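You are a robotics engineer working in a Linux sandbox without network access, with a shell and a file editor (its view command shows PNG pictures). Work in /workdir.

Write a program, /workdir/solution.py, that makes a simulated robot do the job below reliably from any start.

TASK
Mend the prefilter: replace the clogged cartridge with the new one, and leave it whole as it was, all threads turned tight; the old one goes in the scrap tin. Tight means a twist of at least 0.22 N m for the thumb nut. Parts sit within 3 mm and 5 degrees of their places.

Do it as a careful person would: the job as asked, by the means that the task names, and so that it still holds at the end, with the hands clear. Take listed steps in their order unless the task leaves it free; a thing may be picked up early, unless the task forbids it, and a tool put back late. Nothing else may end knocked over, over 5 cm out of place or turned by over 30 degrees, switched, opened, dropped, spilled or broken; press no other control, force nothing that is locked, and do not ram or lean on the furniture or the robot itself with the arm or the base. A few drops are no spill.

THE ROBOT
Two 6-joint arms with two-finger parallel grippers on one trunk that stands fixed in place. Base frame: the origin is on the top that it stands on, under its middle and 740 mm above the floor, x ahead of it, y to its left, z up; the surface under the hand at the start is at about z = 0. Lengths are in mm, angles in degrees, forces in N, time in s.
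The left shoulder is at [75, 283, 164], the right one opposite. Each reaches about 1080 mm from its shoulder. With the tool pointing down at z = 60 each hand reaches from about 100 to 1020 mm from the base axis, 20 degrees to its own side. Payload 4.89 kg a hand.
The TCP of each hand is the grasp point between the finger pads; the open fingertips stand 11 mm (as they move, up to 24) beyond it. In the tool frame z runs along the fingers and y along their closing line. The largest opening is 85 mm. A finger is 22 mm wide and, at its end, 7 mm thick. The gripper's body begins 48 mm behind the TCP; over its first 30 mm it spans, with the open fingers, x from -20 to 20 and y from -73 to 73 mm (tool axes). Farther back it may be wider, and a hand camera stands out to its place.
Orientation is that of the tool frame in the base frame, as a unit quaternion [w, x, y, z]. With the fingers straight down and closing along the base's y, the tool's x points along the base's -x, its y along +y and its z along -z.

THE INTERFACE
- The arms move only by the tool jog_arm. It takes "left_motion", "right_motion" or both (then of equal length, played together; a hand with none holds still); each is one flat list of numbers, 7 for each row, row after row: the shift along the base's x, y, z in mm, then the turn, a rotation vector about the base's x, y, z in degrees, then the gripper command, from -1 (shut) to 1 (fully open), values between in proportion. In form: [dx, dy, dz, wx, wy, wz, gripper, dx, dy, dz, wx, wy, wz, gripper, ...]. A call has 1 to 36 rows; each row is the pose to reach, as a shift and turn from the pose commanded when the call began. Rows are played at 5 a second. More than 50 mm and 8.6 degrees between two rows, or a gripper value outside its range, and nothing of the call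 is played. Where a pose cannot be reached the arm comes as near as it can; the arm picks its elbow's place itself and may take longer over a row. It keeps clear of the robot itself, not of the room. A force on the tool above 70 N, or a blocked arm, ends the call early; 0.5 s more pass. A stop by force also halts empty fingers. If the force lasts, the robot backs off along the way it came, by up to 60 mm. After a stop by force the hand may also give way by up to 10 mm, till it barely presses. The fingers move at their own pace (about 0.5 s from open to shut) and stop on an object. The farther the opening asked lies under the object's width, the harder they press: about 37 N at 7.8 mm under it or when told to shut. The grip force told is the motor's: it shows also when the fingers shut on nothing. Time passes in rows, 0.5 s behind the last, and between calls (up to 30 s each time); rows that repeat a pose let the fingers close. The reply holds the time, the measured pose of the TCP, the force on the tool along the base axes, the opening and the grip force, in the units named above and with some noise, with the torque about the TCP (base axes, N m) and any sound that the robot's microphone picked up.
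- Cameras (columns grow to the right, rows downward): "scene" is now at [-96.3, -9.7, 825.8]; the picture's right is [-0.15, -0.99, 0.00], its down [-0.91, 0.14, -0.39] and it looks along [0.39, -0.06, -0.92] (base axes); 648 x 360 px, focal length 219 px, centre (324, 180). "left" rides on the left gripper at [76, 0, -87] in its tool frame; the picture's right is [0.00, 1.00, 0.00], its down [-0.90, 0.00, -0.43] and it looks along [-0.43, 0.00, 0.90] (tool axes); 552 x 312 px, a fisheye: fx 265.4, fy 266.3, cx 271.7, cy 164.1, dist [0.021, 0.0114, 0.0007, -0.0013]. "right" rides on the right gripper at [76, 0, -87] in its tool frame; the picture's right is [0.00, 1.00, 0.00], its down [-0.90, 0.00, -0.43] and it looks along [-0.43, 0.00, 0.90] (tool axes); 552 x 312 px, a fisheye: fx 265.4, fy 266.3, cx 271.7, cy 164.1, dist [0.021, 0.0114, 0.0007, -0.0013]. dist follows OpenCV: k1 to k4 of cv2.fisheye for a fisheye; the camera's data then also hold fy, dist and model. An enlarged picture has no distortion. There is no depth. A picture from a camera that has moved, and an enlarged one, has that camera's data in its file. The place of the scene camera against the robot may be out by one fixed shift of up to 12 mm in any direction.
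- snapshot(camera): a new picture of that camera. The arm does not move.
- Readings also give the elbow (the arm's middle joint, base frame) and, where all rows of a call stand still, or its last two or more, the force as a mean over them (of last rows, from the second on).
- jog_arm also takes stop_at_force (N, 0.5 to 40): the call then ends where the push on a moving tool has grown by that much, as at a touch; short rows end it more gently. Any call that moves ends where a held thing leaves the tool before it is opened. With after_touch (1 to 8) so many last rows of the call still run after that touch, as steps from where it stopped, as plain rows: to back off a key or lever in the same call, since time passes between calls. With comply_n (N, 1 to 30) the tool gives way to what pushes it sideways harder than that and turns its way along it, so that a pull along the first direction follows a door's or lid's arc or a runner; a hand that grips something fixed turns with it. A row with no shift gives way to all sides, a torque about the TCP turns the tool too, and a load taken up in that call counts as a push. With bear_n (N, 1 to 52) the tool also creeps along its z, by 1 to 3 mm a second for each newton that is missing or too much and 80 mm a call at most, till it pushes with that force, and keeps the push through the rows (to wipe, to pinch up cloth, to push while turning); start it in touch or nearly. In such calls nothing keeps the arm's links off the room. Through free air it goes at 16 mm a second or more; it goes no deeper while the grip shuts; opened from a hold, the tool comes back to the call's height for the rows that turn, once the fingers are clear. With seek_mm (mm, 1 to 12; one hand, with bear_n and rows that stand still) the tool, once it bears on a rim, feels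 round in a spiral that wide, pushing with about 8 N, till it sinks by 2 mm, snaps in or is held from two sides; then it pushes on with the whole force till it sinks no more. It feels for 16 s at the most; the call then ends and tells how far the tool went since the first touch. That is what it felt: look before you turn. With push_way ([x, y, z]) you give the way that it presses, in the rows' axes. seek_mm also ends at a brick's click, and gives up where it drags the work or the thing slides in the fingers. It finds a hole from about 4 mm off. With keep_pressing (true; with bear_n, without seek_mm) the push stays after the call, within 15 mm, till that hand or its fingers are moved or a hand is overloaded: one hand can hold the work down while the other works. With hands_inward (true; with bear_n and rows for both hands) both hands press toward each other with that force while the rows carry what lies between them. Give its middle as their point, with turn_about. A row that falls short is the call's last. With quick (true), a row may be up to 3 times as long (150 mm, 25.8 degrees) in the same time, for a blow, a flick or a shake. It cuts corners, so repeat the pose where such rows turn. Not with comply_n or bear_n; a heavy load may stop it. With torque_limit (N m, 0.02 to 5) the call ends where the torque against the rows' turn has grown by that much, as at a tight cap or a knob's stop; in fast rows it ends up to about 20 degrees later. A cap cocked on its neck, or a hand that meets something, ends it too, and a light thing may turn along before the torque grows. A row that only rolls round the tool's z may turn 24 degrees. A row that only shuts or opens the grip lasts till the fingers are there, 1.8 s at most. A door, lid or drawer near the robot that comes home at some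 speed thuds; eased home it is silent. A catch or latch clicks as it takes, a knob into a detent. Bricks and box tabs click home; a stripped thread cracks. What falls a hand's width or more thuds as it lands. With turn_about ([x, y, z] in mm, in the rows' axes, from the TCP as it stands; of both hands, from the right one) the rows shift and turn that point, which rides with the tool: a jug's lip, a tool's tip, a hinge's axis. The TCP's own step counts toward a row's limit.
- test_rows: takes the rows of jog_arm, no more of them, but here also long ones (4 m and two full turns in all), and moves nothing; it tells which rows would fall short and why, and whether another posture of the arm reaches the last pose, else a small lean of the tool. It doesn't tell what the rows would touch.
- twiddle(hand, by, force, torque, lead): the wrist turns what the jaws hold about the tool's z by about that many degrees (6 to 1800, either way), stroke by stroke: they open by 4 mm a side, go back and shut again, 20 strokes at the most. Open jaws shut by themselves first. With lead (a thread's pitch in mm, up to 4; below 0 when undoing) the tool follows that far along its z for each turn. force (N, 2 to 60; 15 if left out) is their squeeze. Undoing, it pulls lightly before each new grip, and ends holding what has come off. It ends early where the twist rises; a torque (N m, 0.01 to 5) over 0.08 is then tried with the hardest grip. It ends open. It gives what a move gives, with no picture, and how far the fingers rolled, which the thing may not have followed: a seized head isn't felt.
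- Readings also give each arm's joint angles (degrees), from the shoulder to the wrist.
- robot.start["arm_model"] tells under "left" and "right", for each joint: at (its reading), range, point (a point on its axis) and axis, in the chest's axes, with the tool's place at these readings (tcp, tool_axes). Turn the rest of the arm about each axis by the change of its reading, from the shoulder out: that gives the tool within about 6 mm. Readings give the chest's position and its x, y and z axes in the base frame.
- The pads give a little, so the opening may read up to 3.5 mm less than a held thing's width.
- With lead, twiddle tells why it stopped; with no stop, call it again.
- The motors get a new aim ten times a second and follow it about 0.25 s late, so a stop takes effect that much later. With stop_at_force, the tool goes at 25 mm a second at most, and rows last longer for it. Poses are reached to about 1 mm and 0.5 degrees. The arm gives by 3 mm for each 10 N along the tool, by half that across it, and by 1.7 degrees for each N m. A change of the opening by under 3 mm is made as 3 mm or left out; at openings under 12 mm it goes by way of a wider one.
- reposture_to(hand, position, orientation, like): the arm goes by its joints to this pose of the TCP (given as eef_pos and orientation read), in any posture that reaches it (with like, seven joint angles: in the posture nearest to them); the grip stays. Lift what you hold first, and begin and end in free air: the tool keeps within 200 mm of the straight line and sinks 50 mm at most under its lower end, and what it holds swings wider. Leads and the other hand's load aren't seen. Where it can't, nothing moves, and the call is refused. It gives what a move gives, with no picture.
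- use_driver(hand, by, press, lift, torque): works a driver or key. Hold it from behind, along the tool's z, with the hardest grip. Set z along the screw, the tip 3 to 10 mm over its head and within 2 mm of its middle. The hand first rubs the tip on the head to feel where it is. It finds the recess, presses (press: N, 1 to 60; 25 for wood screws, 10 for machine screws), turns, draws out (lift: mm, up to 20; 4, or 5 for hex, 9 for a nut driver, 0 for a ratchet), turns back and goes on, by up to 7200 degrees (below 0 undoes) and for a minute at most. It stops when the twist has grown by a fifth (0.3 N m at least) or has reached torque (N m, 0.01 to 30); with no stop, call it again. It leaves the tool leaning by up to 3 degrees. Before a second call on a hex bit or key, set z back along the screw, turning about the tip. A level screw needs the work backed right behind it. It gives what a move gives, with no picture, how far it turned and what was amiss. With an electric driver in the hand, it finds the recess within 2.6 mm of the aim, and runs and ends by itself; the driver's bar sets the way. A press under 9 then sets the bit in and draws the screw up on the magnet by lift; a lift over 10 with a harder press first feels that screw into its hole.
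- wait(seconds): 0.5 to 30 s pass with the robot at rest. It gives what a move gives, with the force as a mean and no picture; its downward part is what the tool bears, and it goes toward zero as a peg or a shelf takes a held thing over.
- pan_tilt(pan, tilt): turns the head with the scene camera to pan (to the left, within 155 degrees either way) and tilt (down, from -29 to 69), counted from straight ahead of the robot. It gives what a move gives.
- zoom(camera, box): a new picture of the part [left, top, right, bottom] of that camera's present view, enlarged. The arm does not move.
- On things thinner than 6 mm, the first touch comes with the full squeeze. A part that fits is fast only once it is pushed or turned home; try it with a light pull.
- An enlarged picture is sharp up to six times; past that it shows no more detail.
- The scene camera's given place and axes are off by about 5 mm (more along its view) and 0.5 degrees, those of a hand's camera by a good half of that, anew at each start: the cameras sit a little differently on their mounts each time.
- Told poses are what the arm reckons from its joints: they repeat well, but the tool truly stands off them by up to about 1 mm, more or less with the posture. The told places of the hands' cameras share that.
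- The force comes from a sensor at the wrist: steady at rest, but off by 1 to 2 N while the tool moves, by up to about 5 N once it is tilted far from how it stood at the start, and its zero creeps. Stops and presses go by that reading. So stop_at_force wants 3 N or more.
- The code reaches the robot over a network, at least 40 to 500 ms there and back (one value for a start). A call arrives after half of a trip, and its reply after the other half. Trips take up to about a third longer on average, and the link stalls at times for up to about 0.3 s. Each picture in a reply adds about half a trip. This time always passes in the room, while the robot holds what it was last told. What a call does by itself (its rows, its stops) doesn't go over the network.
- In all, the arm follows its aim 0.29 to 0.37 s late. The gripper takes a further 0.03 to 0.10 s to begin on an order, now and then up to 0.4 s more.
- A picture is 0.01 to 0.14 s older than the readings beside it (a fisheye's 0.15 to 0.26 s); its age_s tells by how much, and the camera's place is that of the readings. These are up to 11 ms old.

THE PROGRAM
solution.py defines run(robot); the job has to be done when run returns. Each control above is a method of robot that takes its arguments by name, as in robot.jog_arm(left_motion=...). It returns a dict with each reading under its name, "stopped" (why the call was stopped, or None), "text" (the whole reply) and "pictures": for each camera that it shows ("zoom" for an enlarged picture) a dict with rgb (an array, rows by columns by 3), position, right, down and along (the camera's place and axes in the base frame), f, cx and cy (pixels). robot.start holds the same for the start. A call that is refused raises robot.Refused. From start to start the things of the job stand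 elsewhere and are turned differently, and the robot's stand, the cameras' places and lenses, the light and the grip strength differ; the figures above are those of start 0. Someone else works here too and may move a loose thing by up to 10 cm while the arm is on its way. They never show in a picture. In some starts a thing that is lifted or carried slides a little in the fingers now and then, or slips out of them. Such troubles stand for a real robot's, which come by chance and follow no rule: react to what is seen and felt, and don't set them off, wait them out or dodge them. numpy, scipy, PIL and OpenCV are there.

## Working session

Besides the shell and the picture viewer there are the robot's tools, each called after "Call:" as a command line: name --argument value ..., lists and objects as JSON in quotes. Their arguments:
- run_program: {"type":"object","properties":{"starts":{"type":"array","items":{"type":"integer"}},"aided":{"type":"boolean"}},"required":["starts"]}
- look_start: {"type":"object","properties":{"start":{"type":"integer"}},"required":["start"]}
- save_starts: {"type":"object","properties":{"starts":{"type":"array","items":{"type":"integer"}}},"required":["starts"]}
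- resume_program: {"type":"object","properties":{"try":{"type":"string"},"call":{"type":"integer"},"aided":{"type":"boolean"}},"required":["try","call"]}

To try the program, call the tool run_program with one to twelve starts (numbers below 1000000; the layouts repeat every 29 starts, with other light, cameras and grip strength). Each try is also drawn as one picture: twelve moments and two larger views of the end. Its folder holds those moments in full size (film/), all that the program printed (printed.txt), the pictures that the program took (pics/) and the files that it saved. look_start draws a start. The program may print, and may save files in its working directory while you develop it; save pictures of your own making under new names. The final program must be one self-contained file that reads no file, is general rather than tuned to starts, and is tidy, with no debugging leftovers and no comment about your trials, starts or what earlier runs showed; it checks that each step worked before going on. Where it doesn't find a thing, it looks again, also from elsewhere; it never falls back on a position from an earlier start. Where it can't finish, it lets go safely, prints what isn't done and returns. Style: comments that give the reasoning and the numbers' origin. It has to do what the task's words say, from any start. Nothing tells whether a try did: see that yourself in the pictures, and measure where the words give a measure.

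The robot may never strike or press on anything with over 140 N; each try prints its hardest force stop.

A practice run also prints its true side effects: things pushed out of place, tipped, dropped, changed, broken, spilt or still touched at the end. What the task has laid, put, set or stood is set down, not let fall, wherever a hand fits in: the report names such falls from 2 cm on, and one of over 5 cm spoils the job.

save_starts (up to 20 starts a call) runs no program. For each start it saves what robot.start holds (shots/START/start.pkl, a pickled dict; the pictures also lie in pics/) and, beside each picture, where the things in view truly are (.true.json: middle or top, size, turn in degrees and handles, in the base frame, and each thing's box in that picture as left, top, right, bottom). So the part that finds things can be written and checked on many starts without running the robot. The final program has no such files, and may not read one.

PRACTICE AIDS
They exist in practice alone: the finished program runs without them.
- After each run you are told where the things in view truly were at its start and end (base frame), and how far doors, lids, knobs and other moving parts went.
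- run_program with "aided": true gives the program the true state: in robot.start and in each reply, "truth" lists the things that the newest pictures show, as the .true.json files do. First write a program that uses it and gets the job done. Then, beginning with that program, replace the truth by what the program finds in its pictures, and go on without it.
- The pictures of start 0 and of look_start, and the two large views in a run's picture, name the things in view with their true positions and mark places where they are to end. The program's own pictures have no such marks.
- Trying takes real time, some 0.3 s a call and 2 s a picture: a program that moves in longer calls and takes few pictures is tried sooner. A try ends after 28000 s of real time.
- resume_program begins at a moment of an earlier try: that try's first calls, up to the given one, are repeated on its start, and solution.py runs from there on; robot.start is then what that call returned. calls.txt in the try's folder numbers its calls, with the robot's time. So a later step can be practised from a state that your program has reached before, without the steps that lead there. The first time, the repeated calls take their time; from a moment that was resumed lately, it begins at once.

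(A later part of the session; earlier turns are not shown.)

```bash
            raise Mishap('the views of the prefilter do not agree')
        arm.rod, arm.mount = at_height(best.foot, 0), best.mount

    # Picking up.

    def approach(self, part, either_arm=True):
        """Bring the open hand close over the part and measure where it stands."""
        for _ in range(5):
            foot = self.places[part]
            tcp = foot + (part.height + part.lift) * UP
            pose = self.reach([Pose(tcp, yaw) for yaw in self.yaws(part, foot)], either_arm)
            if pose is None:
                raise Mishap(f'the {part.name} is out of reach')
            self.arm.open_for(part)
            if not self.on_rod(part):
                if not self.confirm(part, guesses(self.glance(), part, foot, 110)):
                    self.search(part)
                    continue
                if apart(self.places[part], foot) > 10:
                    continue        # it has been moved: choose arm and yaw anew
            self.arm.lower(Pose(self.places[part] + (part.height + HOVER) * UP, pose.yaw))
            if self.look_closely(part) and apart(self.places[part], self.arm.tcp) < 10:
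                return
            if self.on_rod(part):
                self.search(part)
        raise Mishap(f'the {part.name} keeps getting away')

    def look_closely(self, part):
        seen = self.arm.inspect(part, self.places[part], rise=3)
        if seen:
            self.places[part] = seen.foot
        return seen

    def grip(self, part):
        """From close over the part, take hold of it."""
        arm, foot = self.arm, self.places[part]
        if part is NUT and self.on_rod(part):
            foot = at_height(arm.rod, foot[2])
        yaw = arm.pose.yaw
        arm.settle(Pose(at_height(foot, arm.tcp[2]), yaw))
        pose = Pose(foot + (part.height + part.lift) * UP, yaw)
        if arm.feel(pose, 8):
            raise Mishap(f'the fingers met something beside the {part.name}')
        arm.settle(pose)
        arm.clamp(part)

    # Putting down.

    def let_go(self):
        """Open the fingers, back off and see that the part stands."""
        arm, part = self.arm, self.arm.held
        self.places[part] = arm.foot
        arm.open_for(part)
        arm.go(arm.shifted((HOVER - part.lift) * UP), 60)
        if not self.look_closely(part):
            raise Mishap(f'the {part.name} does not stand where it was put')

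    def set_down(self, spot, yaw):
        """From over the spot, stand the held part on it."""
        arm, part = self.arm, self.arm.held
        arm.lower(arm.holding_at(spot + 15 * UP, yaw))
        if not arm.feel(arm.holding_at(spot - 8 * UP, yaw), 4, speed=15):
            arm.check_grasp()
            raise Mishap(f'the {part.name} felt nothing under it')
        if arm.foot[2] > spot[2] + 3:
            arm.check_grasp()
            if arm.foot[2] > spot[2] + 3:
                raise Mishap(f'something lies under the {part.name}')
        self.let_go()

    def parking_spots(self, part):
        """Spots of bare bench, those first that leave room for the hand and are near the filter."""
        cells, bare = self.cells[::14, ::14], self.bare[::14, ::14]
        room = np.min([np.linalg.norm((cells - middle)[..., :2], axis=2) - radius
                       for middle, radius, _ in self.obstacles(part)], axis=0)
        # 85 from the next thing lets the open hand, 73 to each side, in at any yaw.
        score = np.minimum(room, 85) + np.minimum(bare, 70) - np.linalg.norm(cells - self.rod, axis=2) / 10
        # Keep well inside the reach: off the head's post and the arms' own bases.
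        score[(cells[..., 0] < 170) | (np.abs(cells[..., 1]) > 290) | (room < 45) | (bare < 40)] = 0
        return [cells[np.unravel_index(k, score.shape)]
                for k in np.argsort(-score, axis=None)[:25] if score.flat[k] > 0]

    def park(self):
        """Stand the held part on free bench."""
        arm, part = self.arm, self.arm.held
        arm.rise()
        arm.check_grasp()
        for _ in range(4):
            spots = [(spot, yaw) for spot in self.parking_spots(part) for yaw in self.yaws(part, spot)[:1]]
            poses = [arm.holding_at(spot, yaw) for spot, yaw in spots]
            pose = self.reach(poses, either_arm=False)
            if pose is None:
                break
            spot, yaw = next(place for place, own in zip(spots, poses) if own is pose)
            self.glance()
            if all(apart(spot, middle) > radius + 45 for middle, radius, _ in self.obstacles(part)):
                arm.check_grasp()
                return self.set_down(spot, yaw)
        raise Mishap(f'there is no free spot for the {part.name}')

    def tin_spots(self):
        """Spots on the tin's floor, from its middle outward, with 10 mm to spare at the walls."""
        middle, yaw = self.tin
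        offsets = [(x, y, TIN_FLOOR) for x in (0, -18, 18, -35, 35) for y in (0, -20, 20)]
        return [(middle + turn(yaw * UP) @ offset, hand)
                for offset in sorted(offsets, key=np.linalg.norm) for hand in (0, -70, 70, -135, 135)]

    def choose_arm_for_tin(self):
        self.seek_tin()
        for spot, yaw in self.tin_spots():
            for arm in (self.left, self.right):
                if arm.route(Pose(spot + (OLD.height + OLD.lift) * UP, yaw)):
                    return self.use(arm)
        raise Mishap('the scrap tin is out of reach')

    def scrap(self):
        """Stand the held cartridge in the tin."""
        arm = self.arm
        arm.rise()
        arm.check_grasp()
        for _ in range(4):
            spots, expected = self.tin_spots(), self.tin[0]
            poses = [arm.holding_at(spot, yaw) for spot, yaw in spots]
            pose = self.reach(poses, either_arm=False)
            if pose is None:
                break
            spot, yaw = next(place for place, own in zip(spots, poses) if own is pose)
            # The cartridge hides a side of the tin, so less of the rim has to do.
            middle, tin_yaw, score = find_tin(arm.snapshot(), expected, 110)
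            if score < 0.55:
                break
            self.tin = middle, tin_yaw
            if apart(middle, expected) < 5:
                arm.check_grasp()
                return self.set_down(spot, yaw)
        raise Mishap('the tin is not to be reached where it was')

    def bring_over_rod(self):
        """Hold the part upright over the rod's tip, as it sits in the fingers now."""
        arm = self.arm
        arm.rise()
        arm.travel_to(arm.holding_at(at_height(arm.rod, CARRY), 0))
        arm.go(arm.holding_at(at_height(arm.rod, CARRY), 0), 100)
        arm.check_grasp()
        arm.settle(arm.holding_at(at_height(arm.rod, ROD_TOP + 8), 0))

    def fit_on_rod(self):
        """Slide the held part down the rod to its seat."""
        arm, part = self.arm, self.arm.held
        self.bring_over_rod()
        goal = arm.holding_at(at_height(arm.rod, part.seat - 6), 0)
        for force in (8, 8, 15, 25):
            touched = arm.feel(goal, force)
            if touched and arm.foot[2] < part.seat + 2.5:
                return self.let_go()
            arm.check_grasp()
            if touched and arm.foot[2] < part.seat + 2.5:
                return self.let_go()
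            if touched:
                # It stands on a chamfer or a rim: feel round for the way in.
                arm.play([0, 0, 0, 0, 0, 0, arm.grip] * 3, bear_n=force, seek_mm=4)
            goal = arm.shifted((part.seat - 6 - arm.foot[2]) * UP)
        raise Mishap(f'the {part.name} does not go down to its seat')

    # The nut.

    def regrip_nut(self, wrist):
        """Let go of the nut on the rod, wind the wrist back and grip it squarely again."""
        arm = self.arm
        arm.open_for(NUT)
        arm.wind_to(wrist)
        arm.settle(Pose(at_height(arm.rod, self.places[NUT][2] + NUT.height + NUT.lift), arm.pose.yaw))
        arm.clamp(NUT)

    def turn_nut(self, angle, **options):
        """Turn the held nut along its thread.  Tells whether a limit ended that."""
        before = self.arm.pose.yaw
        stopped = self.arm.spin(angle, lead=PITCH, **options)
        self.places[NUT] = self.places[NUT] + (self.arm.pose.yaw - before) / 360 * PITCH * UP
        return stopped

    def thread_holds(self):
        # The arm gives 3 mm for 10 N, so a nut on its thread stops this pull within 8 mm.
        return self.arm.feel(self.arm.shifted(8 * UP), 7, speed=15)

    def unscrew(self):
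        """Turn the nut, held on the rod, till it comes off."""
        # The rod stands 12 mm out of the housing: no more turns than that can be needed.
        for _ in range(int((ROD_TOP - NUT.seat) / PITCH * 360 / STROKE)):
            self.regrip_nut(-STROKE / 2)
            self.turn_nut(STROKE, step=20)
            if not self.thread_holds():
                self.arm.go(self.arm.shifted(15 * UP), 60)
                return self.arm.wind_to(0)
        raise Mishap('the nut does not come off')

    def start_thread(self):
        """Set the held nut on the rod's tip and turn it till the thread has caught."""
        arm = self.arm
        self.bring_over_rod()
        for _ in range(4):
            arm.wind_to(STROKE / 2)
            arm.check_grasp()
            # The nut's own tilt shows only to 2 degrees; less than 4 is left to the thread.
            if arm.grasp[1][2] > -np.cos(np.radians(4)) or np.hypot(*arm.grasp[0][:2]) > 2.5:
                raise Mishap('the nut has slid in the fingers')
            top = arm.grasp[0] + NUT.height * arm.grasp[1]
            arm.grasp = top + NUT.height * UP, -UP
            arm.settle(arm.holding_at(at_height(arm.rod, ROD_TOP + 5), arm.pose.yaw))
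            if not arm.feel(arm.shifted(-18 * UP), 5, speed=10):
                raise Mishap('the nut missed the rod')
            # A nut that runs true takes next to no twist; a cocked one binds.
            binds = arm.spin(-STROKE, step=12, bear_n=5, torque_limit=0.15)
            self.places[NUT] = arm.foot + 1.5 * UP      # the push of 5 N bends the arm by that
            if binds:
                arm.wind_to(STROKE / 2 + 20)
            if self.thread_holds():
                return
            arm.go(arm.shifted(8 * UP), 60)
        raise Mishap('the nut does not catch the thread')

    def screw_on(self):
        """Run the held nut down on the housing and tighten it."""
        arm = self.arm
        if not self.on_rod(NUT) or not self.thread_holds():
            self.start_thread()
        self.let_go()
        self.grip(NUT)
        for _ in range(int((ROD_TOP - NUT.seat) / PITCH * 360 / STROKE)):
            self.regrip_nut(STROKE / 2)
            # Running takes 0.02 N m, so 0.14 is the seat.
            if self.turn_nut(-STROKE, step=12, torque_limit=0.14) and self.tighten():
                return self.let_go()
        raise Mishap('the nut does not come tight')

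    def tighten(self):
        """Pull the seated nut tight with a fresh grip.  Tells whether it took the twist."""
        self.regrip_nut(60)
        # The twist's reading chatters by nearly as much as the twist itself, so the
        # limit is about twice the 0.22 N m asked for.  A few degrees more make sure
        # of it and are well short of harming the thread.
        self.tight = self.turn_nut(-45, step=3, torque_limit=0.5)
        if self.tight:
            self.turn_nut(-10, step=2.5)
        return self.tight

    # The steps.

    def take_off(self, part):
        self.approach(part)
        if self.on_rod(part):
            self.grip(part)
            if part is NUT:
                self.unscrew()
            self.park()

    def discard(self):
        self.choose_arm_for_tin()
        self.approach(OLD, either_arm=False)
        if not self.in_tin(OLD):
            self.grip(OLD)
            self.scrap()
        self.check_tin()

    def check_tin(self):
        self.arm.rise()
        self.glance()
        if not self.in_tin(OLD):
            raise Mishap('the clogged cartridge is not in the tin')

    def put_on(self, part):
        self.approach(part)
        if not self.fitted(part):
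            self.grip(part)
            self.fit_on_rod()
        if not self.fitted(part):
            raise Mishap(f'the {part.name} does not sit in its place')

    def fasten(self):
        self.approach(NUT)
        self.grip(NUT)
        self.screw_on()
        if not (self.tight and self.fitted(NUT)):
            raise Mishap('the nut is tight before it is down on the housing')

    def recover(self):
        """After a mishap: free the hand, without letting anything fall."""
        arm = self.arm
        if arm.held is NUT and apart(arm.tcp, self.rod) < 12 and self.thread_holds():
            arm.open_for(NUT)
        if arm.held:
            self.park()
        elif arm.opening < 80 and arm.grip < -0.9:
            arm.set_jaws(0.6)
        arm.rise()
        arm.wind_to(0) if abs(arm.joint(-1)) > 135 else None

    def persist(self, step):
        for attempt in range(TRIES):
            try:
                if attempt:
                    self.recover()
                step()
                return True
            except Mishap as mishap:
                print(f'Mishap: {mishap}.')
        return False

    def stand_back(self):
        try:
            self.recover()
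            self.arm.rest()
        except Mishap as mishap:
            print(f'Could not stand back: {mishap}.')


def run(robot):
    job = Job(robot)
    steps = [('find the things', job.get_ready),
             ('unscrew the thumb nut', lambda: job.take_off(NUT)),
             ('take off the housing', lambda: job.take_off(HOUSING)),
             ('take off the sealing disc', lambda: job.take_off(DISC)),
             ('put the clogged cartridge in the scrap tin', job.discard),
             ('fit the new cartridge', lambda: job.put_on(NEW)),
             ('fit the sealing disc', lambda: job.put_on(DISC)),
             ('fit the housing', lambda: job.put_on(HOUSING)),
             ('screw the thumb nut tight', job.fasten)]
    while steps and job.persist(steps[0][1]):
        steps.pop(0)
    job.stand_back()
    print('Not done: ' + '; '.join(name for name, _ in steps) + '.' if steps else 'The prefilter is mended.')
E
cat > dev/dbg.py <<'E'

# ---- dev only
import builtins, traceback, time
np.set_printoptions(precision=1, suppress=True, linewidth=200)
_log=open('log.txt','w'); _J=[None]; _n=[0]
def _L(*a):
    t=_J[0].left.readings['t'] if _J[0] else 0
    builtins.print(f'[{t:.0f} #{_n[0]}]',*a,file=_log,flush=True)
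def print(*a): _L('PRINT',*a); builtins.print(*a)
_TN={'thumb nut':'thumb nut','housing':'filter housing','sealing disc':'sealing disc','clogged cartridge':'clogged cartridge','new cartridge':'new cartridge','prefilter':'filter housing'}
_K={}
def _tr(part):
    t=_K.get(_TN[part.name]); return t and (t['centre'][:2],t['foot_top_z'][0],t['yaw'],t['tilt'])
_call=Arm.call
def _c(self,control,**a):
    r=_call(self,control,**a); _n[0]+=1
    for t in r.get('truth') or []: _K[t['name']]=t
    ex=[l for l in r['text'].split('\n') if control=='jog_arm' and (not l.startswith(('t:','left','right','chest','head pan','stop','hardest')) or 'out of reach' in l)]
    if ex: _L('TEXT',ex)
    if r.get('stopped') and control=='jog_arm': _L('   stop',r['stopped'][:150] if 'as much as' not in r['stopped'] else '',{k:v for k,v in a.items() if 'motion' not in k},self.tcp,'yaw %.1f'%self.pose.yaw,r[self.side+'_force'],_tr(self.held) if self.held else '')
    return r
Arm.call=_c
_meas=measure
def measure(view,part,foot,axes=np.eye(3),rise=2,tilt=0):
    s=_meas(view,part,foot,axes,rise,tilt)
    _L('   measure',part.name,'exp',foot,'->',*((s.foot,'tilt %.1f q %.2f'%(tilt_of(s.axes),s.quality),'spin %.1f'%(np.degrees(np.arctan2(s.axes[1,0],s.axes[0,0]))%60) if part is NUT else '') if s else ['NONE']),_tr(part) or '')
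    return s
_ft=find_tin
def find_tin(view,c,r):
    o=_ft(view,c,r); _L('   tin',o[0],o[1],round(o[2],2)); return o
def _wrap(cls,name):
    f=getattr(cls,name)
    def g(self,*a,**k):
        if cls is Job: _J[0]=self
        _L(name,(self.arm if cls is Job else self).side,*[x.name if isinstance(x,Part) else x for x in a if not isinstance(x,list)])
        r=f(self,*a,**k)
        if name=='calibrate': _L('   rod',self.arm.rod,'mount',self.arm.mount)
        if name=='check_grasp': _L('   grasp top',self.grasp[0]+self.held.height*self.grasp[1],np.degrees(self.grasp[1][:2]))
        if name=='tighten': _L('   tight',r,'yaw %.1f'%self.arm.pose.yaw,_tr(NUT))
        return r
    setattr(cls,name,g)
for _m in 'get_ready calibrate take_off discard put_on fasten recover search set_down unscrew start_thread screw_on tighten fit_on_rod scrap grip'.split(): _wrap(Job,_m)
_wrap(Arm,'check_grasp')
E
dev/mk.sh dev/dbg.py; python3 -c "import ast;ast.parse(open('solution.py').read())"; cat > /tmp/t7.py <<'E'
import sys; sys.path.insert(0,'/workdir/dev')
from vd import *
import pickle
for i in range(0,29,2):
    s=pickle.load(open(f'shots/{i}/start.pkl','rb')); p=np.array(s['right_eef_pos'])
    print(i,p,s['right_elbow'],round(V.rightmost_joint(V.Pose(p,0))),s['left_eef_pos'],s['right_orientation'],s['right_grip_width'])
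ims=[]
for f in sorted(glob.glob('runs/019_*/d_*scenezoom.pkl'))+['runs/016_start5/d_002_scenezoom.pkl','runs/016_start21/d_002_scenezoom.pkl','runs/015_start1/d_002_scenezoom.pkl']:
    d=load(f); v=mkview(d); c=V.grid(V.BENCH,V.BENCH_REACH); b=V.bare_bench(v,c)
    im=v.plan(d['pic']['rgb'][:,:,::-1].copy(),c,0); im[b==0]=im[b==0]//2+np.uint8([0,0,120]); im[b>40]=im[b>40]//2+np.uint8([0,100,0]); im[b>70]=im[b>70]//2+np.uint8([100,100,0])
    ims.append(np.ascontiguousarray(im.transpose(1,0,2)[::-1,::-1]))
sheet(ims,'/tmp/a.png',5,380)
E
python3 /tmp/t7.py
```

```text
0 [ 463.9 -100.1  416.2] [68.1, -409.1, 589.1] -415 [454.7, 328.5, 433.2] [0.0, 0.0, 1.0, 0.0] 85.1
2 [ 508.3 -238.3  396.7] [36.1, -416.1, 588.0] -423 [517.8, 215.3, 361.1] [-0.001, 0.001, 1.0, 0.0] 85.2
4 [ 529.6 -182.1  370.8] [76.0, -409.0, 589.1] -416 [428.5, 204.4, 454.5] [0.0, -0.002, 1.0, 0.001] 85.0
6 [ 368.8 -121.5  464.9] [-1.1, -441.9, 584.2] -448 [446.8, 160.3, 442.3] [0.0, 0.0, 1.0, 0.0] 85.1
8 [ 508.5 -236.6  420.8] [40.0, -415.0, 589.1] -422 [374.4, 101.7, 448.8] [0.0, 0.0, 1.0, 0.0] 85.2
10 [ 441.6 -175.   424.4] [8.9, -427.1, 585.9] -434 [463.3, 317.1, 463.7] [0.001, 0.0, 1.0, 0.001] 85.2
12 [ 531.5 -271.2  375.7] [45.0, -412.9, 589.1] -420 [523.1, 203.6, 395.6] [0.0, 0.0, 1.0, 0.001] 85.2
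14 [ 523.8 -465.2  416.1] [26.1, -399.0, 587.2] -551 [471.5, 61.4, 404.7] [0.0, 0.001, 1.0, 0.0] 85.3
16 [ 456.6 -130.3  393.5] [41.9, -419.2, 588.9] -426 [578.8, 467.2, 370.3] [0.0, 0.0, 1.0, 0.0] 85.2
18 [376.8 -92.1 458.4] [22.1, -433.1, 587.1] -439 [478.9, 292.6, 433.0] [0.0, 0.0, 1.0, 0.001] 85.1
20 [ 460.4 -114.7  374. ] [52.0, -415.8, 589.0] -422 [483.0, 286.6, 447.4] [0.001, 0.0, 1.0, 0.0] 85.2
22 [ 504.9 -244.5  390.9] [29.1, -415.9, 588.0] -423 [508.9, 235.3, 383.3] [0.0, 0.0, 1.0, 0.0] 85.3
24 [ 521.5 -207.4  404.1] [61.1, -413.0, 589.0] -420 [363.7, 136.1, 462.4] [0.0, 0.0, 1.0, 0.0] 85.2
26 [ 451.1 -145.8  446.3] [39.3, -420.0, 588.9] -427 [495.8, 264.2, 424.9] [-0.001, 0.001, 1.0, 0.0] 85.1
28 [ 524.3 -198.4  369.8] [64.0, -412.1, 589.0] -419 [470.3, 305.9, 455.5] [0.0, 0.0, 1.0, 0.0] 85.2
```

View /tmp/a.png

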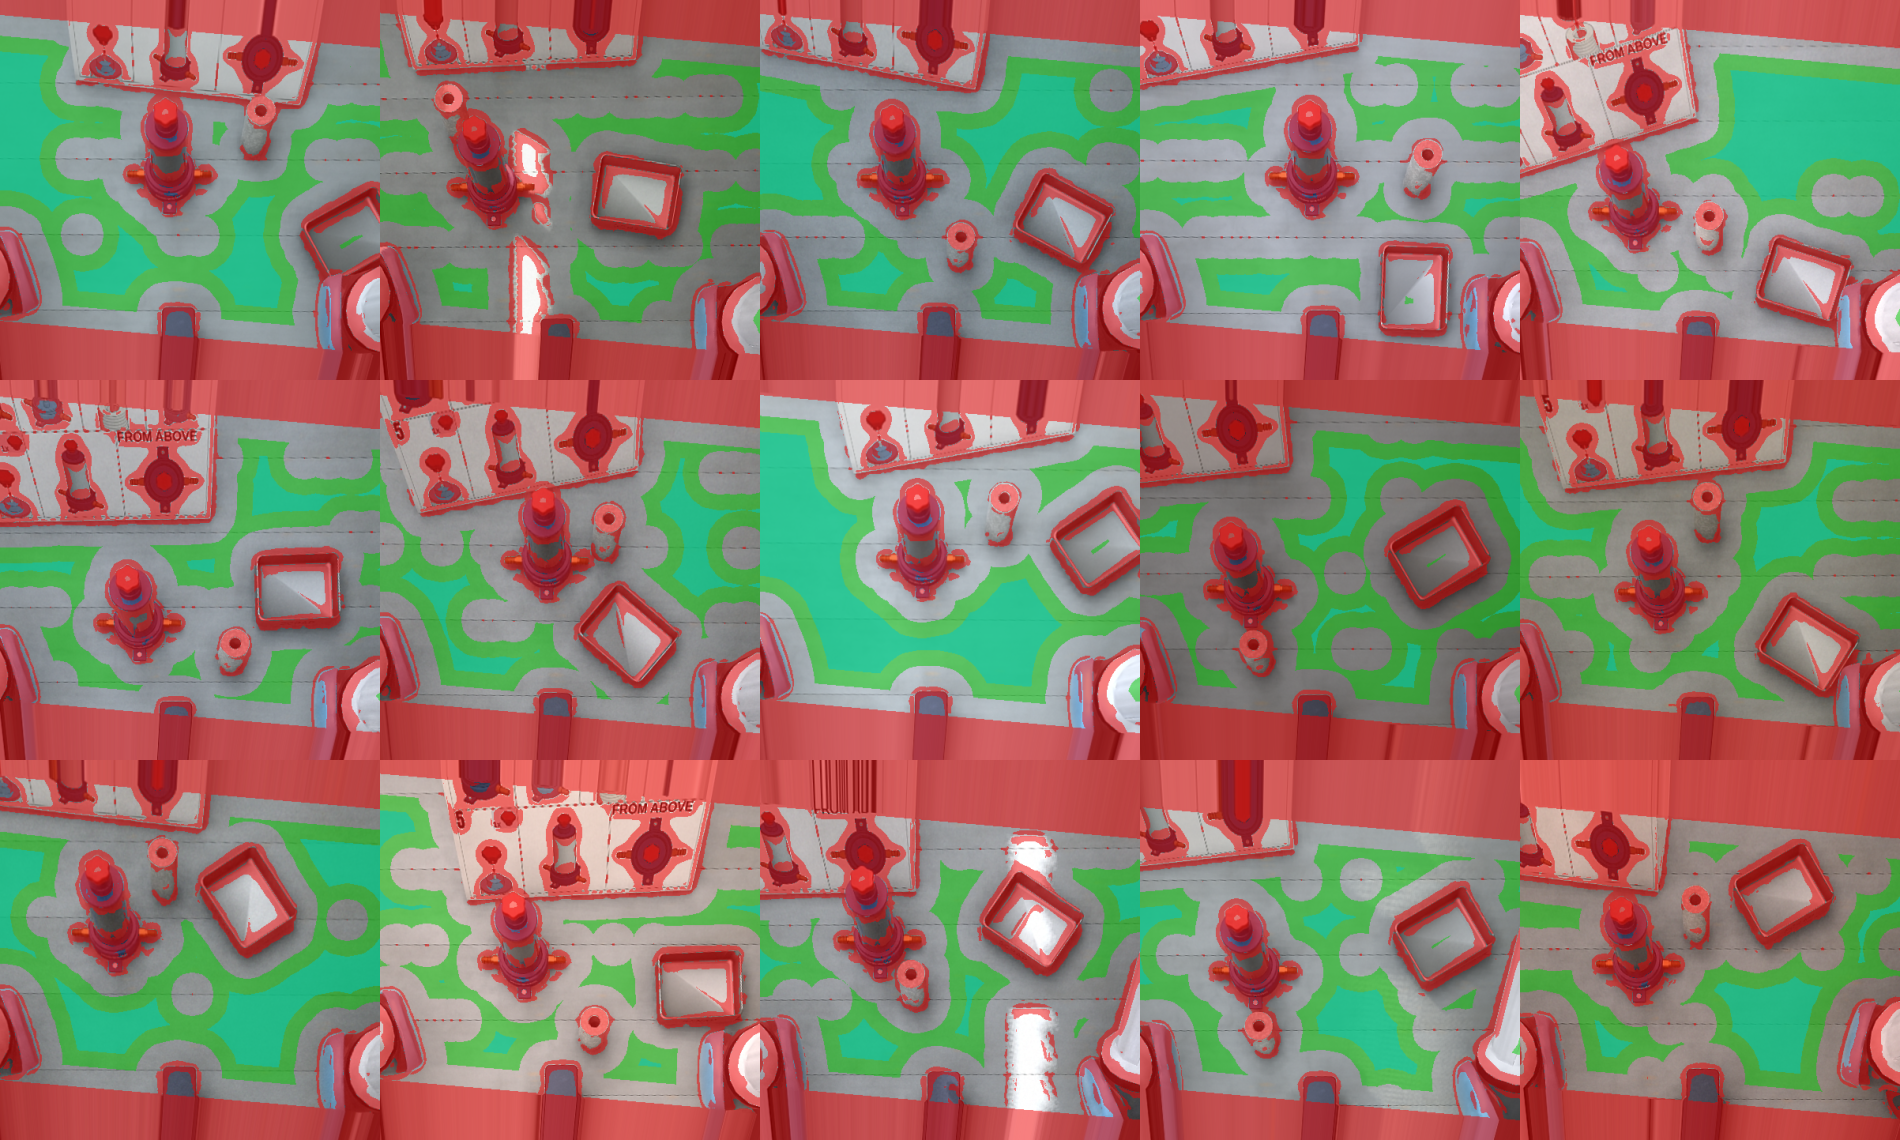

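```bash
cd /workdir && cat src/a_head.py && cat src/b_vision.py
```

```text
"""Mend the rainwater prefilter.

The filter is a stack on a threaded rod that stands in a base screwed to the
bench: cartridge, sealing disc, housing, thumb nut.  The program takes the
stack apart, stands the parts on free bench, puts the clogged cartridge in the
scrap tin, builds the stack up again round the new one and tightens the nut.

The head camera finds things roughly.  Each hand camera is calibrated on the
filter itself and then measures every part before it is gripped, while it is
held and after it is put down.  Whatever is let go is first felt to stand.

Lengths are in mm, angles in degrees, forces in N and twists in N m, in the
base frame unless a comment says otherwise.
"""
from collections import namedtuple

import cv2
import numpy as np
from scipy.optimize import least_squares
from scipy.spatial.transform import Rotation

# ---------------------------------------------------------------- the things

# Every part is round about its own z, with z = 0 at its foot.  The sizes are
# the parts' own, as measured in close-up pictures.
#   face    inner radius, outer radius and height of a ring of plain colour
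#   solids  cylinders (radius, bottom, top) that can hide an edge
#   edges   (radius, height, which half shows, depth of the nut's six lobes)
#   seat    height of the foot over the bench when the part is fitted
#   lift    height of the TCP over the part's top in the grip: the fingertips
#           reach 22 past the TCP and must stop short of the next shoulder
#   width   what the jaws read when they hold it
Part = namedtuple('Part', 'name colour height face solids edges seat lift width')

NUT = Part('thumb nut', 'red', 22, (0, 15, 21), ((16, 11, 21),),
           ((17.45, 20.9, 'far', 1.25), (17.7, 13.8, 'near', 1.25)), 162, 6, 37.6)
HOUSING = Part('housing', 'blue', 136, (19, 31, 121), ((33, 0, 121), (18, 121, 135)),
               ((33, 118, 'near', 0), (32.9, 121.1, 'far', 0), (17.2, 136, 'all', 0),
                (4.55, 136, 'all', 0)), 26, 10, 36.1)
DISC = Part('sealing disc', 'black', 18, (7, 23, 3), ((25, 0, 3), (11, 3, 17)),
            ((24.9, -0.3, 'near', 0), (25, 2.8, 'far', 0), (10.2, 17.8, 'all', 0),
             (4.55, 17.8, 'all', 0)), 121, 12, 22.0)
OLD = Part('clogged cartridge', 'brown', 95, (13, 22, 95), ((24, 0, 95),),
           ((23.2, 95, 'all', 0), (9.5, 93, 'all', 0), (24, 95, 'flanks', 0)), 26, 7, 47.9)
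NEW = OLD._replace(name='new cartridge', colour='white')
# The whole filter as it shows from above: the nut's head over the housing's cap.
FILTER = Part('prefilter', 'red', 184, (0, 15, 183), ((18, 147, 184),),
              ((17.45, 182.9, 'far', 1.25), (17.7, 175.8, 'near', 1.25),
               (33, 144, 'near', 0), (32.9, 147.1, 'far', 0)), 0, 0, 0)

ROD_TOP = 174
PITCH = 1.0                              # the rod is M6
TIN_RIM, TIN_FLOOR = 35, 4               # heights
TIN_SIZE = np.array([146, 116])          # between the middles of its walls

# Colours against the grey bench, which cancels the light's and the camera's
# cast: log(red / green), log(blue / green), log brightness, and how far each
# strays between light and shade.
COLOURS = {'red': ((0.68, -0.04, -0.16), (0.25, 0.2, 1.0)),
           'blue': ((-0.2, 0.31, -0.3), (0.13, 0.15, 0.8)),
           'brown': ((0.3, -0.23, -0.47), (0.12, 0.12, 0.8)),
           'black': ((0.0, 0.04, -0.65), (0.1, 0.1, 0.4)),
           'white': ((0.03, -0.04, 0.3), (0.1, 0.1, 0.6))}

UP = np.array([0.0, 0.0, 1.0])


class Mishap(Exception):
    """A step went wrong in a way that a fresh look and another go may mend."""


def turn(degrees):
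    """The matrix of a rotation vector."""
    return Rotation.from_rotvec(degrees, degrees=True).as_matrix()


def at_height(point, z):
    return np.array([point[0], point[1], z], float)


def apart(a, b):
    """The distance of two points as seen from above."""
    return float(np.hypot(a[0] - b[0], a[1] - b[1]))


def tilt_of(axes):
    return float(np.degrees(np.arccos(np.clip(axes[2, 2], -1, 1))))


# -------------------------------------------------------------------- seeing

CELL = 1.5      # grid of the plan views: about a pixel of an unenlarged picture

# foot and axes: the part's pose.  quality: the share of its edges that were
# found where the pose puts them.  mount: see View.
Sighting = namedtuple('Sighting', 'foot axes quality mount')


class View:
    """A picture and its camera.

    hand is (TCP, tool axes, opening) if the camera rides on a gripper.  mount
    is then the camera's place in the tool frame and its turn against the told
    axes.  Reckoning its place from the TCP, not from the picture's own data,
    puts what it sees in the very frame in which the hand is steered.
    """

    def __init__(self, picture, hand=None, mount=None):
        self.picture, self.hand, self.mount = picture, hand, mount
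        # Logarithms make an edge equally strong in light and in shade; the 12
        # keeps the grain of black areas from looking like edges.
        self.log = cv2.GaussianBlur(np.log(picture['rgb'].astype(np.float32) + 12), (0, 0), 0.8)

    def camera(self, extra=0):
        """The camera's place and axes, with extra added to the mount."""
        axes = np.array([self.picture[key] for key in ('right', 'down', 'along')], float)
        if self.hand is None:
            return np.array(self.picture['position'], float), axes
        (tcp, tool, _), mount = self.hand, self.mount + extra
        return tcp + tool @ mount[:3], axes @ turn(tool @ mount[3:]).T

    def project(self, points, extra=0):
        eye, axes = self.camera(extra)
        lens = self.picture
        x, y, z = np.moveaxis((points - eye) @ axes.T, -1, 0)
        if lens.get('model') == 'fisheye':
            radius = np.hypot(x, y) + 1e-9
            angle = np.arctan2(radius, z)
            scale = angle * np.polyval([*lens['dist'][::-1], 1], angle ** 2) / radius
        else:
            scale = 1 / np.maximum(z, 1e-3)
        return np.stack([lens['f'] * x * scale + lens['cx'],
                         lens.get('fy', lens['f']) * y * scale + lens['cy']], -1)

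    def sees(self, points, extra=0):
        """Which points lie in the picture and not behind a finger."""
        pixels = self.project(points, extra)
        rows, columns = self.log.shape[:2]
        seen = (pixels > 3).all(-1) & (pixels < (columns - 4, rows - 4)).all(-1)
        if self.hand is None:
            return seen
        # The fingers fill |x| < 13, z < 24 of the tool frame outside the opening.
        tcp, tool, opening = self.hand
        eye = (self.camera(extra)[0] - tcp) @ tool
        x, y, z = np.moveaxis((points - tcp) @ tool - eye, -1, 0)
        x, z = np.minimum(x, -1e-6), np.maximum(z, 1e-6)
        enter = (13 - eye[0]) / x
        leave = np.minimum(np.minimum((-13 - eye[0]) / x, (24 - eye[2]) / z), 1)
        return seen & ~((enter < leave) & (np.abs(eye[1] + leave * y) > opening / 2 - 1.5))

    def tint(self):
        """The picture in the terms of COLOURS.  Most of its middle shows bench."""
        rows, columns = self.log.shape[:2]
        middle = self.log[rows // 8:rows * 5 // 8, columns // 5:columns * 4 // 5]
        red, green, blue = np.moveaxis(self.log - np.median(middle, axis=(0, 1)), -1, 0)
        bright = (red + green + blue) / 3
        bleached = 1 + 1.5 * np.maximum(bright - 0.1, 0)    # sunlight washes colours out
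        return np.dstack([(red - green) * bleached, (blue - green) * bleached, bright])

    def likeness(self, colour):
        mean, spread = COLOURS[colour]
        return np.exp(-0.5 * (((self.tint() - mean) / spread) ** 2).sum(2)).astype(np.float32)

    def plan(self, image, cells, z):
        """An image of this view redrawn as a map of the plane at height z."""
        return sample(image, self.project(cells + z * UP))

    def grain(self, cells, z):
        """Edge directions in that map, as doubled angles so that the sign drops out."""
        flat = self.plan(self.log, cells, z)
        slope = (cv2.Sobel(flat, -1, 1, 0) + 1j * cv2.Sobel(flat, -1, 0, 1)) / 8
        square = (slope ** 2).sum(2)
        field = cv2.blur(np.dstack([square.real, square.imag, (abs(slope) ** 2).sum(2)]), (3, 3))
        # A step of 4 % a cell is well over the grain and counts half.
        return field[..., :2] / (field[..., 2:] + 0.04 ** 2) * self.sees(cells + z * UP)[..., None]


def sample(image, pixels):
    pixels = pixels.astype(np.float32)
    return cv2.remap(image, pixels[..., 0], pixels[..., 1], cv2.INTER_LINEAR,
                     borderMode=cv2.BORDER_REPLICATE)


def grid(centre, reach):
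    steps = np.arange(-round(reach / CELL), round(reach / CELL) + 1) * CELL
    x, y = np.meshgrid(centre[0] + steps, centre[1] + steps)
    return np.dstack([x, y, 0 * x])


def correlate(image, kernel):
    return cv2.filter2D(image, -1, kernel, borderType=cv2.BORDER_CONSTANT)


def ring_mean(image, inner, outer):
    radius = np.linalg.norm(grid((0, 0), outer), axis=2)
    kernel = ((radius >= inner) & (radius <= outer)).astype(np.float32)
    return correlate(image, kernel / kernel.sum())


def rim_score(grain, points, normals):
    """For each cell, how much of this outline, centred there, runs along edges."""
    half = int(np.abs(points).max() / CELL) + 2
    kernel = np.zeros((2 * half + 1, 2 * half + 1, 2), np.float32)
    columns, rows = (np.round(points / CELL).astype(int) + half).T
    np.add.at(kernel, (rows, columns), np.c_[np.cos(2 * normals), np.sin(2 * normals)])
    return sum(correlate(grain[..., k], kernel[..., k]) for k in (0, 1)) / len(points)


def box_score(grain, size, yaw, corner):
    """rim_score of a rectangle, leaving out its corners."""
    run = np.linspace(-1, 1, 30)
    length, width = np.asarray(size) / 2
    sides = [np.c_[run * (length - corner), np.full(30, s * width)] for s in (1, -1)]
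    ends = [np.c_[np.full(30, s * length), run * (width - corner)] for s in (1, -1)]
    points = np.concatenate(sides + ends) @ turn(yaw * UP)[:2, :2].T
    return rim_score(grain, points, np.radians(np.repeat([90, 90, 0, 0], 30) + yaw))


def ring_score(view, part, cells, z):
    """For each cell, how well the part's larger rims show if its foot is there."""
    angles = np.radians(np.arange(0, 360, 3))
    circle = np.c_[np.cos(angles), np.sin(angles)]
    rims = [rim_score(view.grain(cells, z + height), radius * circle, angles)
            for radius, height, side, _ in part.edges if side in ('all', 'far') and radius > 8]
    return np.prod(np.clip(rims, 0, 1), axis=0) ** (1 / len(rims))


def peak(score, cells):
    return cells[np.unravel_index(score.argmax(), score.shape)]


def guesses(view, part, centre, reach):
    """The likeliest feet of a standing part round centre, at centre's height."""
    cells, z = grid(centre, reach + 40), centre[2]
    inner, outer, height = part.face
    score = ring_mean(view.plan(view.likeness(part.colour), cells, z + height), inner, outer)
    score *= ring_score(view, part, cells, z)
    if part is FILTER:
        score *= np.sqrt(ring_mean(view.plan(view.likeness('blue'), cells, 147), 19, 31).clip(0))
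    found = []
    while len(found) < 3 and score.max() > 0.12:        # bare bench stays under this
        found.append(at_height(peak(score, cells), z))
        score[np.linalg.norm(cells - peak(score, cells), axis=2) < 30] = 0
    return found


def find_tin(view, centre, reach):
    """The tin's middle, its yaw and the share of its rim that was seen."""
    cells = grid(centre, reach + 100)
    grain = view.grain(cells, TIN_RIM)
    best = None, 0, -1
    for yaw in range(0, 180, 4):
        score = box_score(grain, TIN_SIZE, yaw, corner=12)
        if score.max() > best[2]:
            best = peak(score, cells), yaw, float(score.max())
    return best


def bare_bench(view, cells):
    """For each cell, how far it is to anything that doesn't look like bare bench."""
    # The median rubs out the joints of the planks.
    tint = cv2.medianBlur(view.plan(view.tint(), cells, 0), 5)
    contrast = np.abs(tint - cv2.GaussianBlur(tint, (0, 0), 10 / CELL))
    bare = (contrast < (0.05, 0.05, 0.07)).all(2) & view.sees(cells)
    return CELL * cv2.distanceTransform(bare.astype(np.uint8), cv2.DIST_L2, 5)


def outline(part, eye):
    """Points of the part's edges that show from eye, and their directions (part's frame)."""
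    points, ways = [], []
    for radius, height, side, lobe in part.edges:
        if side == 'flanks':
            spread = np.arccos(min(1, radius / max(np.hypot(*eye[:2]), 1)))
            angles = np.repeat(np.arctan2(eye[1], eye[0]) + np.array([spread, -spread]), 20)
            heights = np.tile(np.linspace(4, height - 4, 20), 2)
            edge = np.c_[radius * np.cos(angles), radius * np.sin(angles), heights]
            way, shows = np.tile(UP, (40, 1)), np.full(40, spread > 0.5)
        else:
            angles = np.radians(np.arange(0, 360, 5 if radius > 8 else 10))
            radii = radius + lobe * np.cos(6 * angles)
            edge = np.c_[radii * np.cos(angles), radii * np.sin(angles), np.full(len(radii), height)]
            way = np.roll(edge, -1, 0) - np.roll(edge, 1, 0)
            way /= np.linalg.norm(way, axis=1, keepdims=True)
            ray = eye - edge
            facing = np.cross(ray, way)[:, 2] / np.linalg.norm(ray, axis=1)
            shows = {'all': facing > -2, 'near': facing > 0.05, 'far': facing < -0.05}[side]
            for solid, bottom, top in part.solids:
                if solid < radius - 3 and top > height:
                    for z in np.linspace(max(bottom, height), top, 5):
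                        crossing = edge + ray * (z - height) / ray[:, 2:]
                        shows &= np.hypot(crossing[:, 0], crossing[:, 1]) > solid + 1
        points.append(edge[shows])
        ways.append(way[shows])
    return np.concatenate(points), np.concatenate(ways)


def match(view, part, foot, axes, extra, window):
    """Seek the picture's edge within about window of each point of the outline.

    Returns the points (part's frame), the pixels found, the edge normals in mm
    per pixel and a weight for each; None if next to nothing is in view.
    """
    eye = view.camera(extra)[0]
    local, ways = outline(part, (eye - foot) @ axes)
    seen = view.sees(foot + local @ axes.T, extra)
    if seen.sum() < max(20, len(seen) / 3):
        return None
    local, ways = local[seen], ways[seen]
    pixels = view.project(foot + local @ axes.T, extra)
    along = view.project(foot + (local + 0.1 * ways) @ axes.T, extra) - pixels
    normals = along[:, ::-1] * (1, -1) / (np.linalg.norm(along, axis=1, keepdims=True) + 1e-9)
    mm_per_pixel = np.linalg.norm(foot + part.height * axes[:, 2] - eye) / view.picture['f']
    span = max(window / mm_per_pixel, 2)
    steps = np.arange(-np.ceil(span) - 1, np.ceil(span) + 1.1, 0.5)
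    profile = sample(view.log, pixels[:, None] + steps[:, None] * normals[:, None])
    slope = np.linalg.norm(profile[:, 2:] - profile[:, :-2], axis=2)
    before, here, after, steps = slope[:, :-2], slope[:, 1:-1], slope[:, 2:], steps[2:-2]
    merit = ((here >= after) & (here > before)) * np.sqrt(here) * np.exp(-(steps / span) ** 2)
    best = np.arange(len(local)), merit.argmax(1)
    before, here, after = before[best], here[best], after[best]
    # The top of the parabola through three slopes, half a pixel apart.
    offset = steps[best[1]] + 0.25 * (before - after) / np.minimum(before - 2 * here + after, -1e-6)
    weights = (merit[best] > 0) * here ** 2 / (here ** 2 + 0.04 ** 2)
    return local, pixels + offset[:, None] * normals, normals * mm_per_pixel, weights


def fit(views, part, foot, axes, rise, tilt=0, calibrate=False, windows=(3, 2, 1.5, 1, 0.7)):
    """Move the part's model from this pose till its outline lies on the pictures' edges.

    It slides and spins freely; rise and tilt tell how far it may be expected to
    be off in height and plumb.  With calibrate the camera's mount is fitted too,
    from the 3 mm and 0.3 degrees that the hand cameras are said to be off by.
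    """
    lobed = part.edges[0][3] > 0
    slack = np.r_[5, 5, rise, tilt, tilt, 30 * lobed, np.repeat([3.5, 0.35], 3) * calibrate]
    free, state = slack > 0, np.zeros(12)

    def pose():
        # It tilts about its top, where most of the edges are.
        now = axes @ turn(state[3:6])
        return foot + state[:3] + part.height * (axes[:, 2] - now[:, 2]), now

    def misses():
        origin, now = pose()
        return np.concatenate([
            ((view.project(origin + local @ now.T, state[6:]) - pixels) * normals).sum(1)
            for view, (local, pixels, normals, _) in matched])

    def cost(values):
        state[free] = values
        miss = misses() / (window / 4)
        # Cauchy's loss: stray edges, of shadows or print, count for little.
        return np.r_[np.sign(miss) * np.sqrt(weights * np.log1p(miss ** 2)), values / slack[free]]

    for window in windows:
        matched = [(view, match(view, part, *pose(), state[6:], window)) for view in views]
        if any(found is None for _, found in matched):
            return Sighting(foot, axes, 0.0, views[0].mount)
        weights = np.concatenate([found[3] for _, found in matched])
        state[free] = least_squares(cost, state[free], x_scale=slack[free], max_nfev=12).x
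    # An edge counts if it is within about a pixel, and under a chamfer's width, of its place.
    tolerance = max(0.3, np.linalg.norm(matched[0][1][2][0]))
    quality = np.mean((weights > 0.4) * np.exp(-(misses() / tolerance) ** 2))
    return Sighting(*pose(), float(quality), views[0].mount + state[6:])


def measure(view, part, foot, axes=np.eye(3), rise=2, tilt=0):
    """The pose of a part that is within some 15 mm of this one, or None if it isn't."""
    cells = grid(foot + part.height * axes[:, 2], 55)
    score = ring_score(view, part, cells, foot[2] + part.height * (axes[2, 2] - 1))
    middle = cells[len(cells) // 2, len(cells) // 2]
    shift = peak(score * (np.linalg.norm(cells - middle, axis=2) < 18), cells) - middle
    spins = (0, 20, 40) if part.edges[0][3] else (0,)
    best = max((fit([view], part, start, axes @ turn(spin * UP), rise, tilt)
                for start in (foot, foot + shift) for spin in spins), key=lambda s: s.quality)
    # Chamfers double the edges a millimetre apart, so the fit may have caught on
    # the wrong ones: shake it along and across the line of sight.
    sight = view.camera()[1]
    for nudge in (sight[0], -sight[0], sight[1], -sight[1], 3 * sight[2], -3 * sight[2]):
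        start = best.foot + nudge + part.height * (best.axes[:, 2] - axes[:, 2])
        spin = Rotation.from_matrix(axes.T @ best.axes).as_rotvec(degrees=True)[2]
        other = fit([view], part, start, axes @ turn(spin * UP), rise, tilt, windows=(1, 1, 0.7))
        best = max(best, other, key=lambda s: s.quality)
    # Chance edges meet up to a third of an outline, the part itself two thirds or more.
    return best if best.quality > 0.5 else None
```

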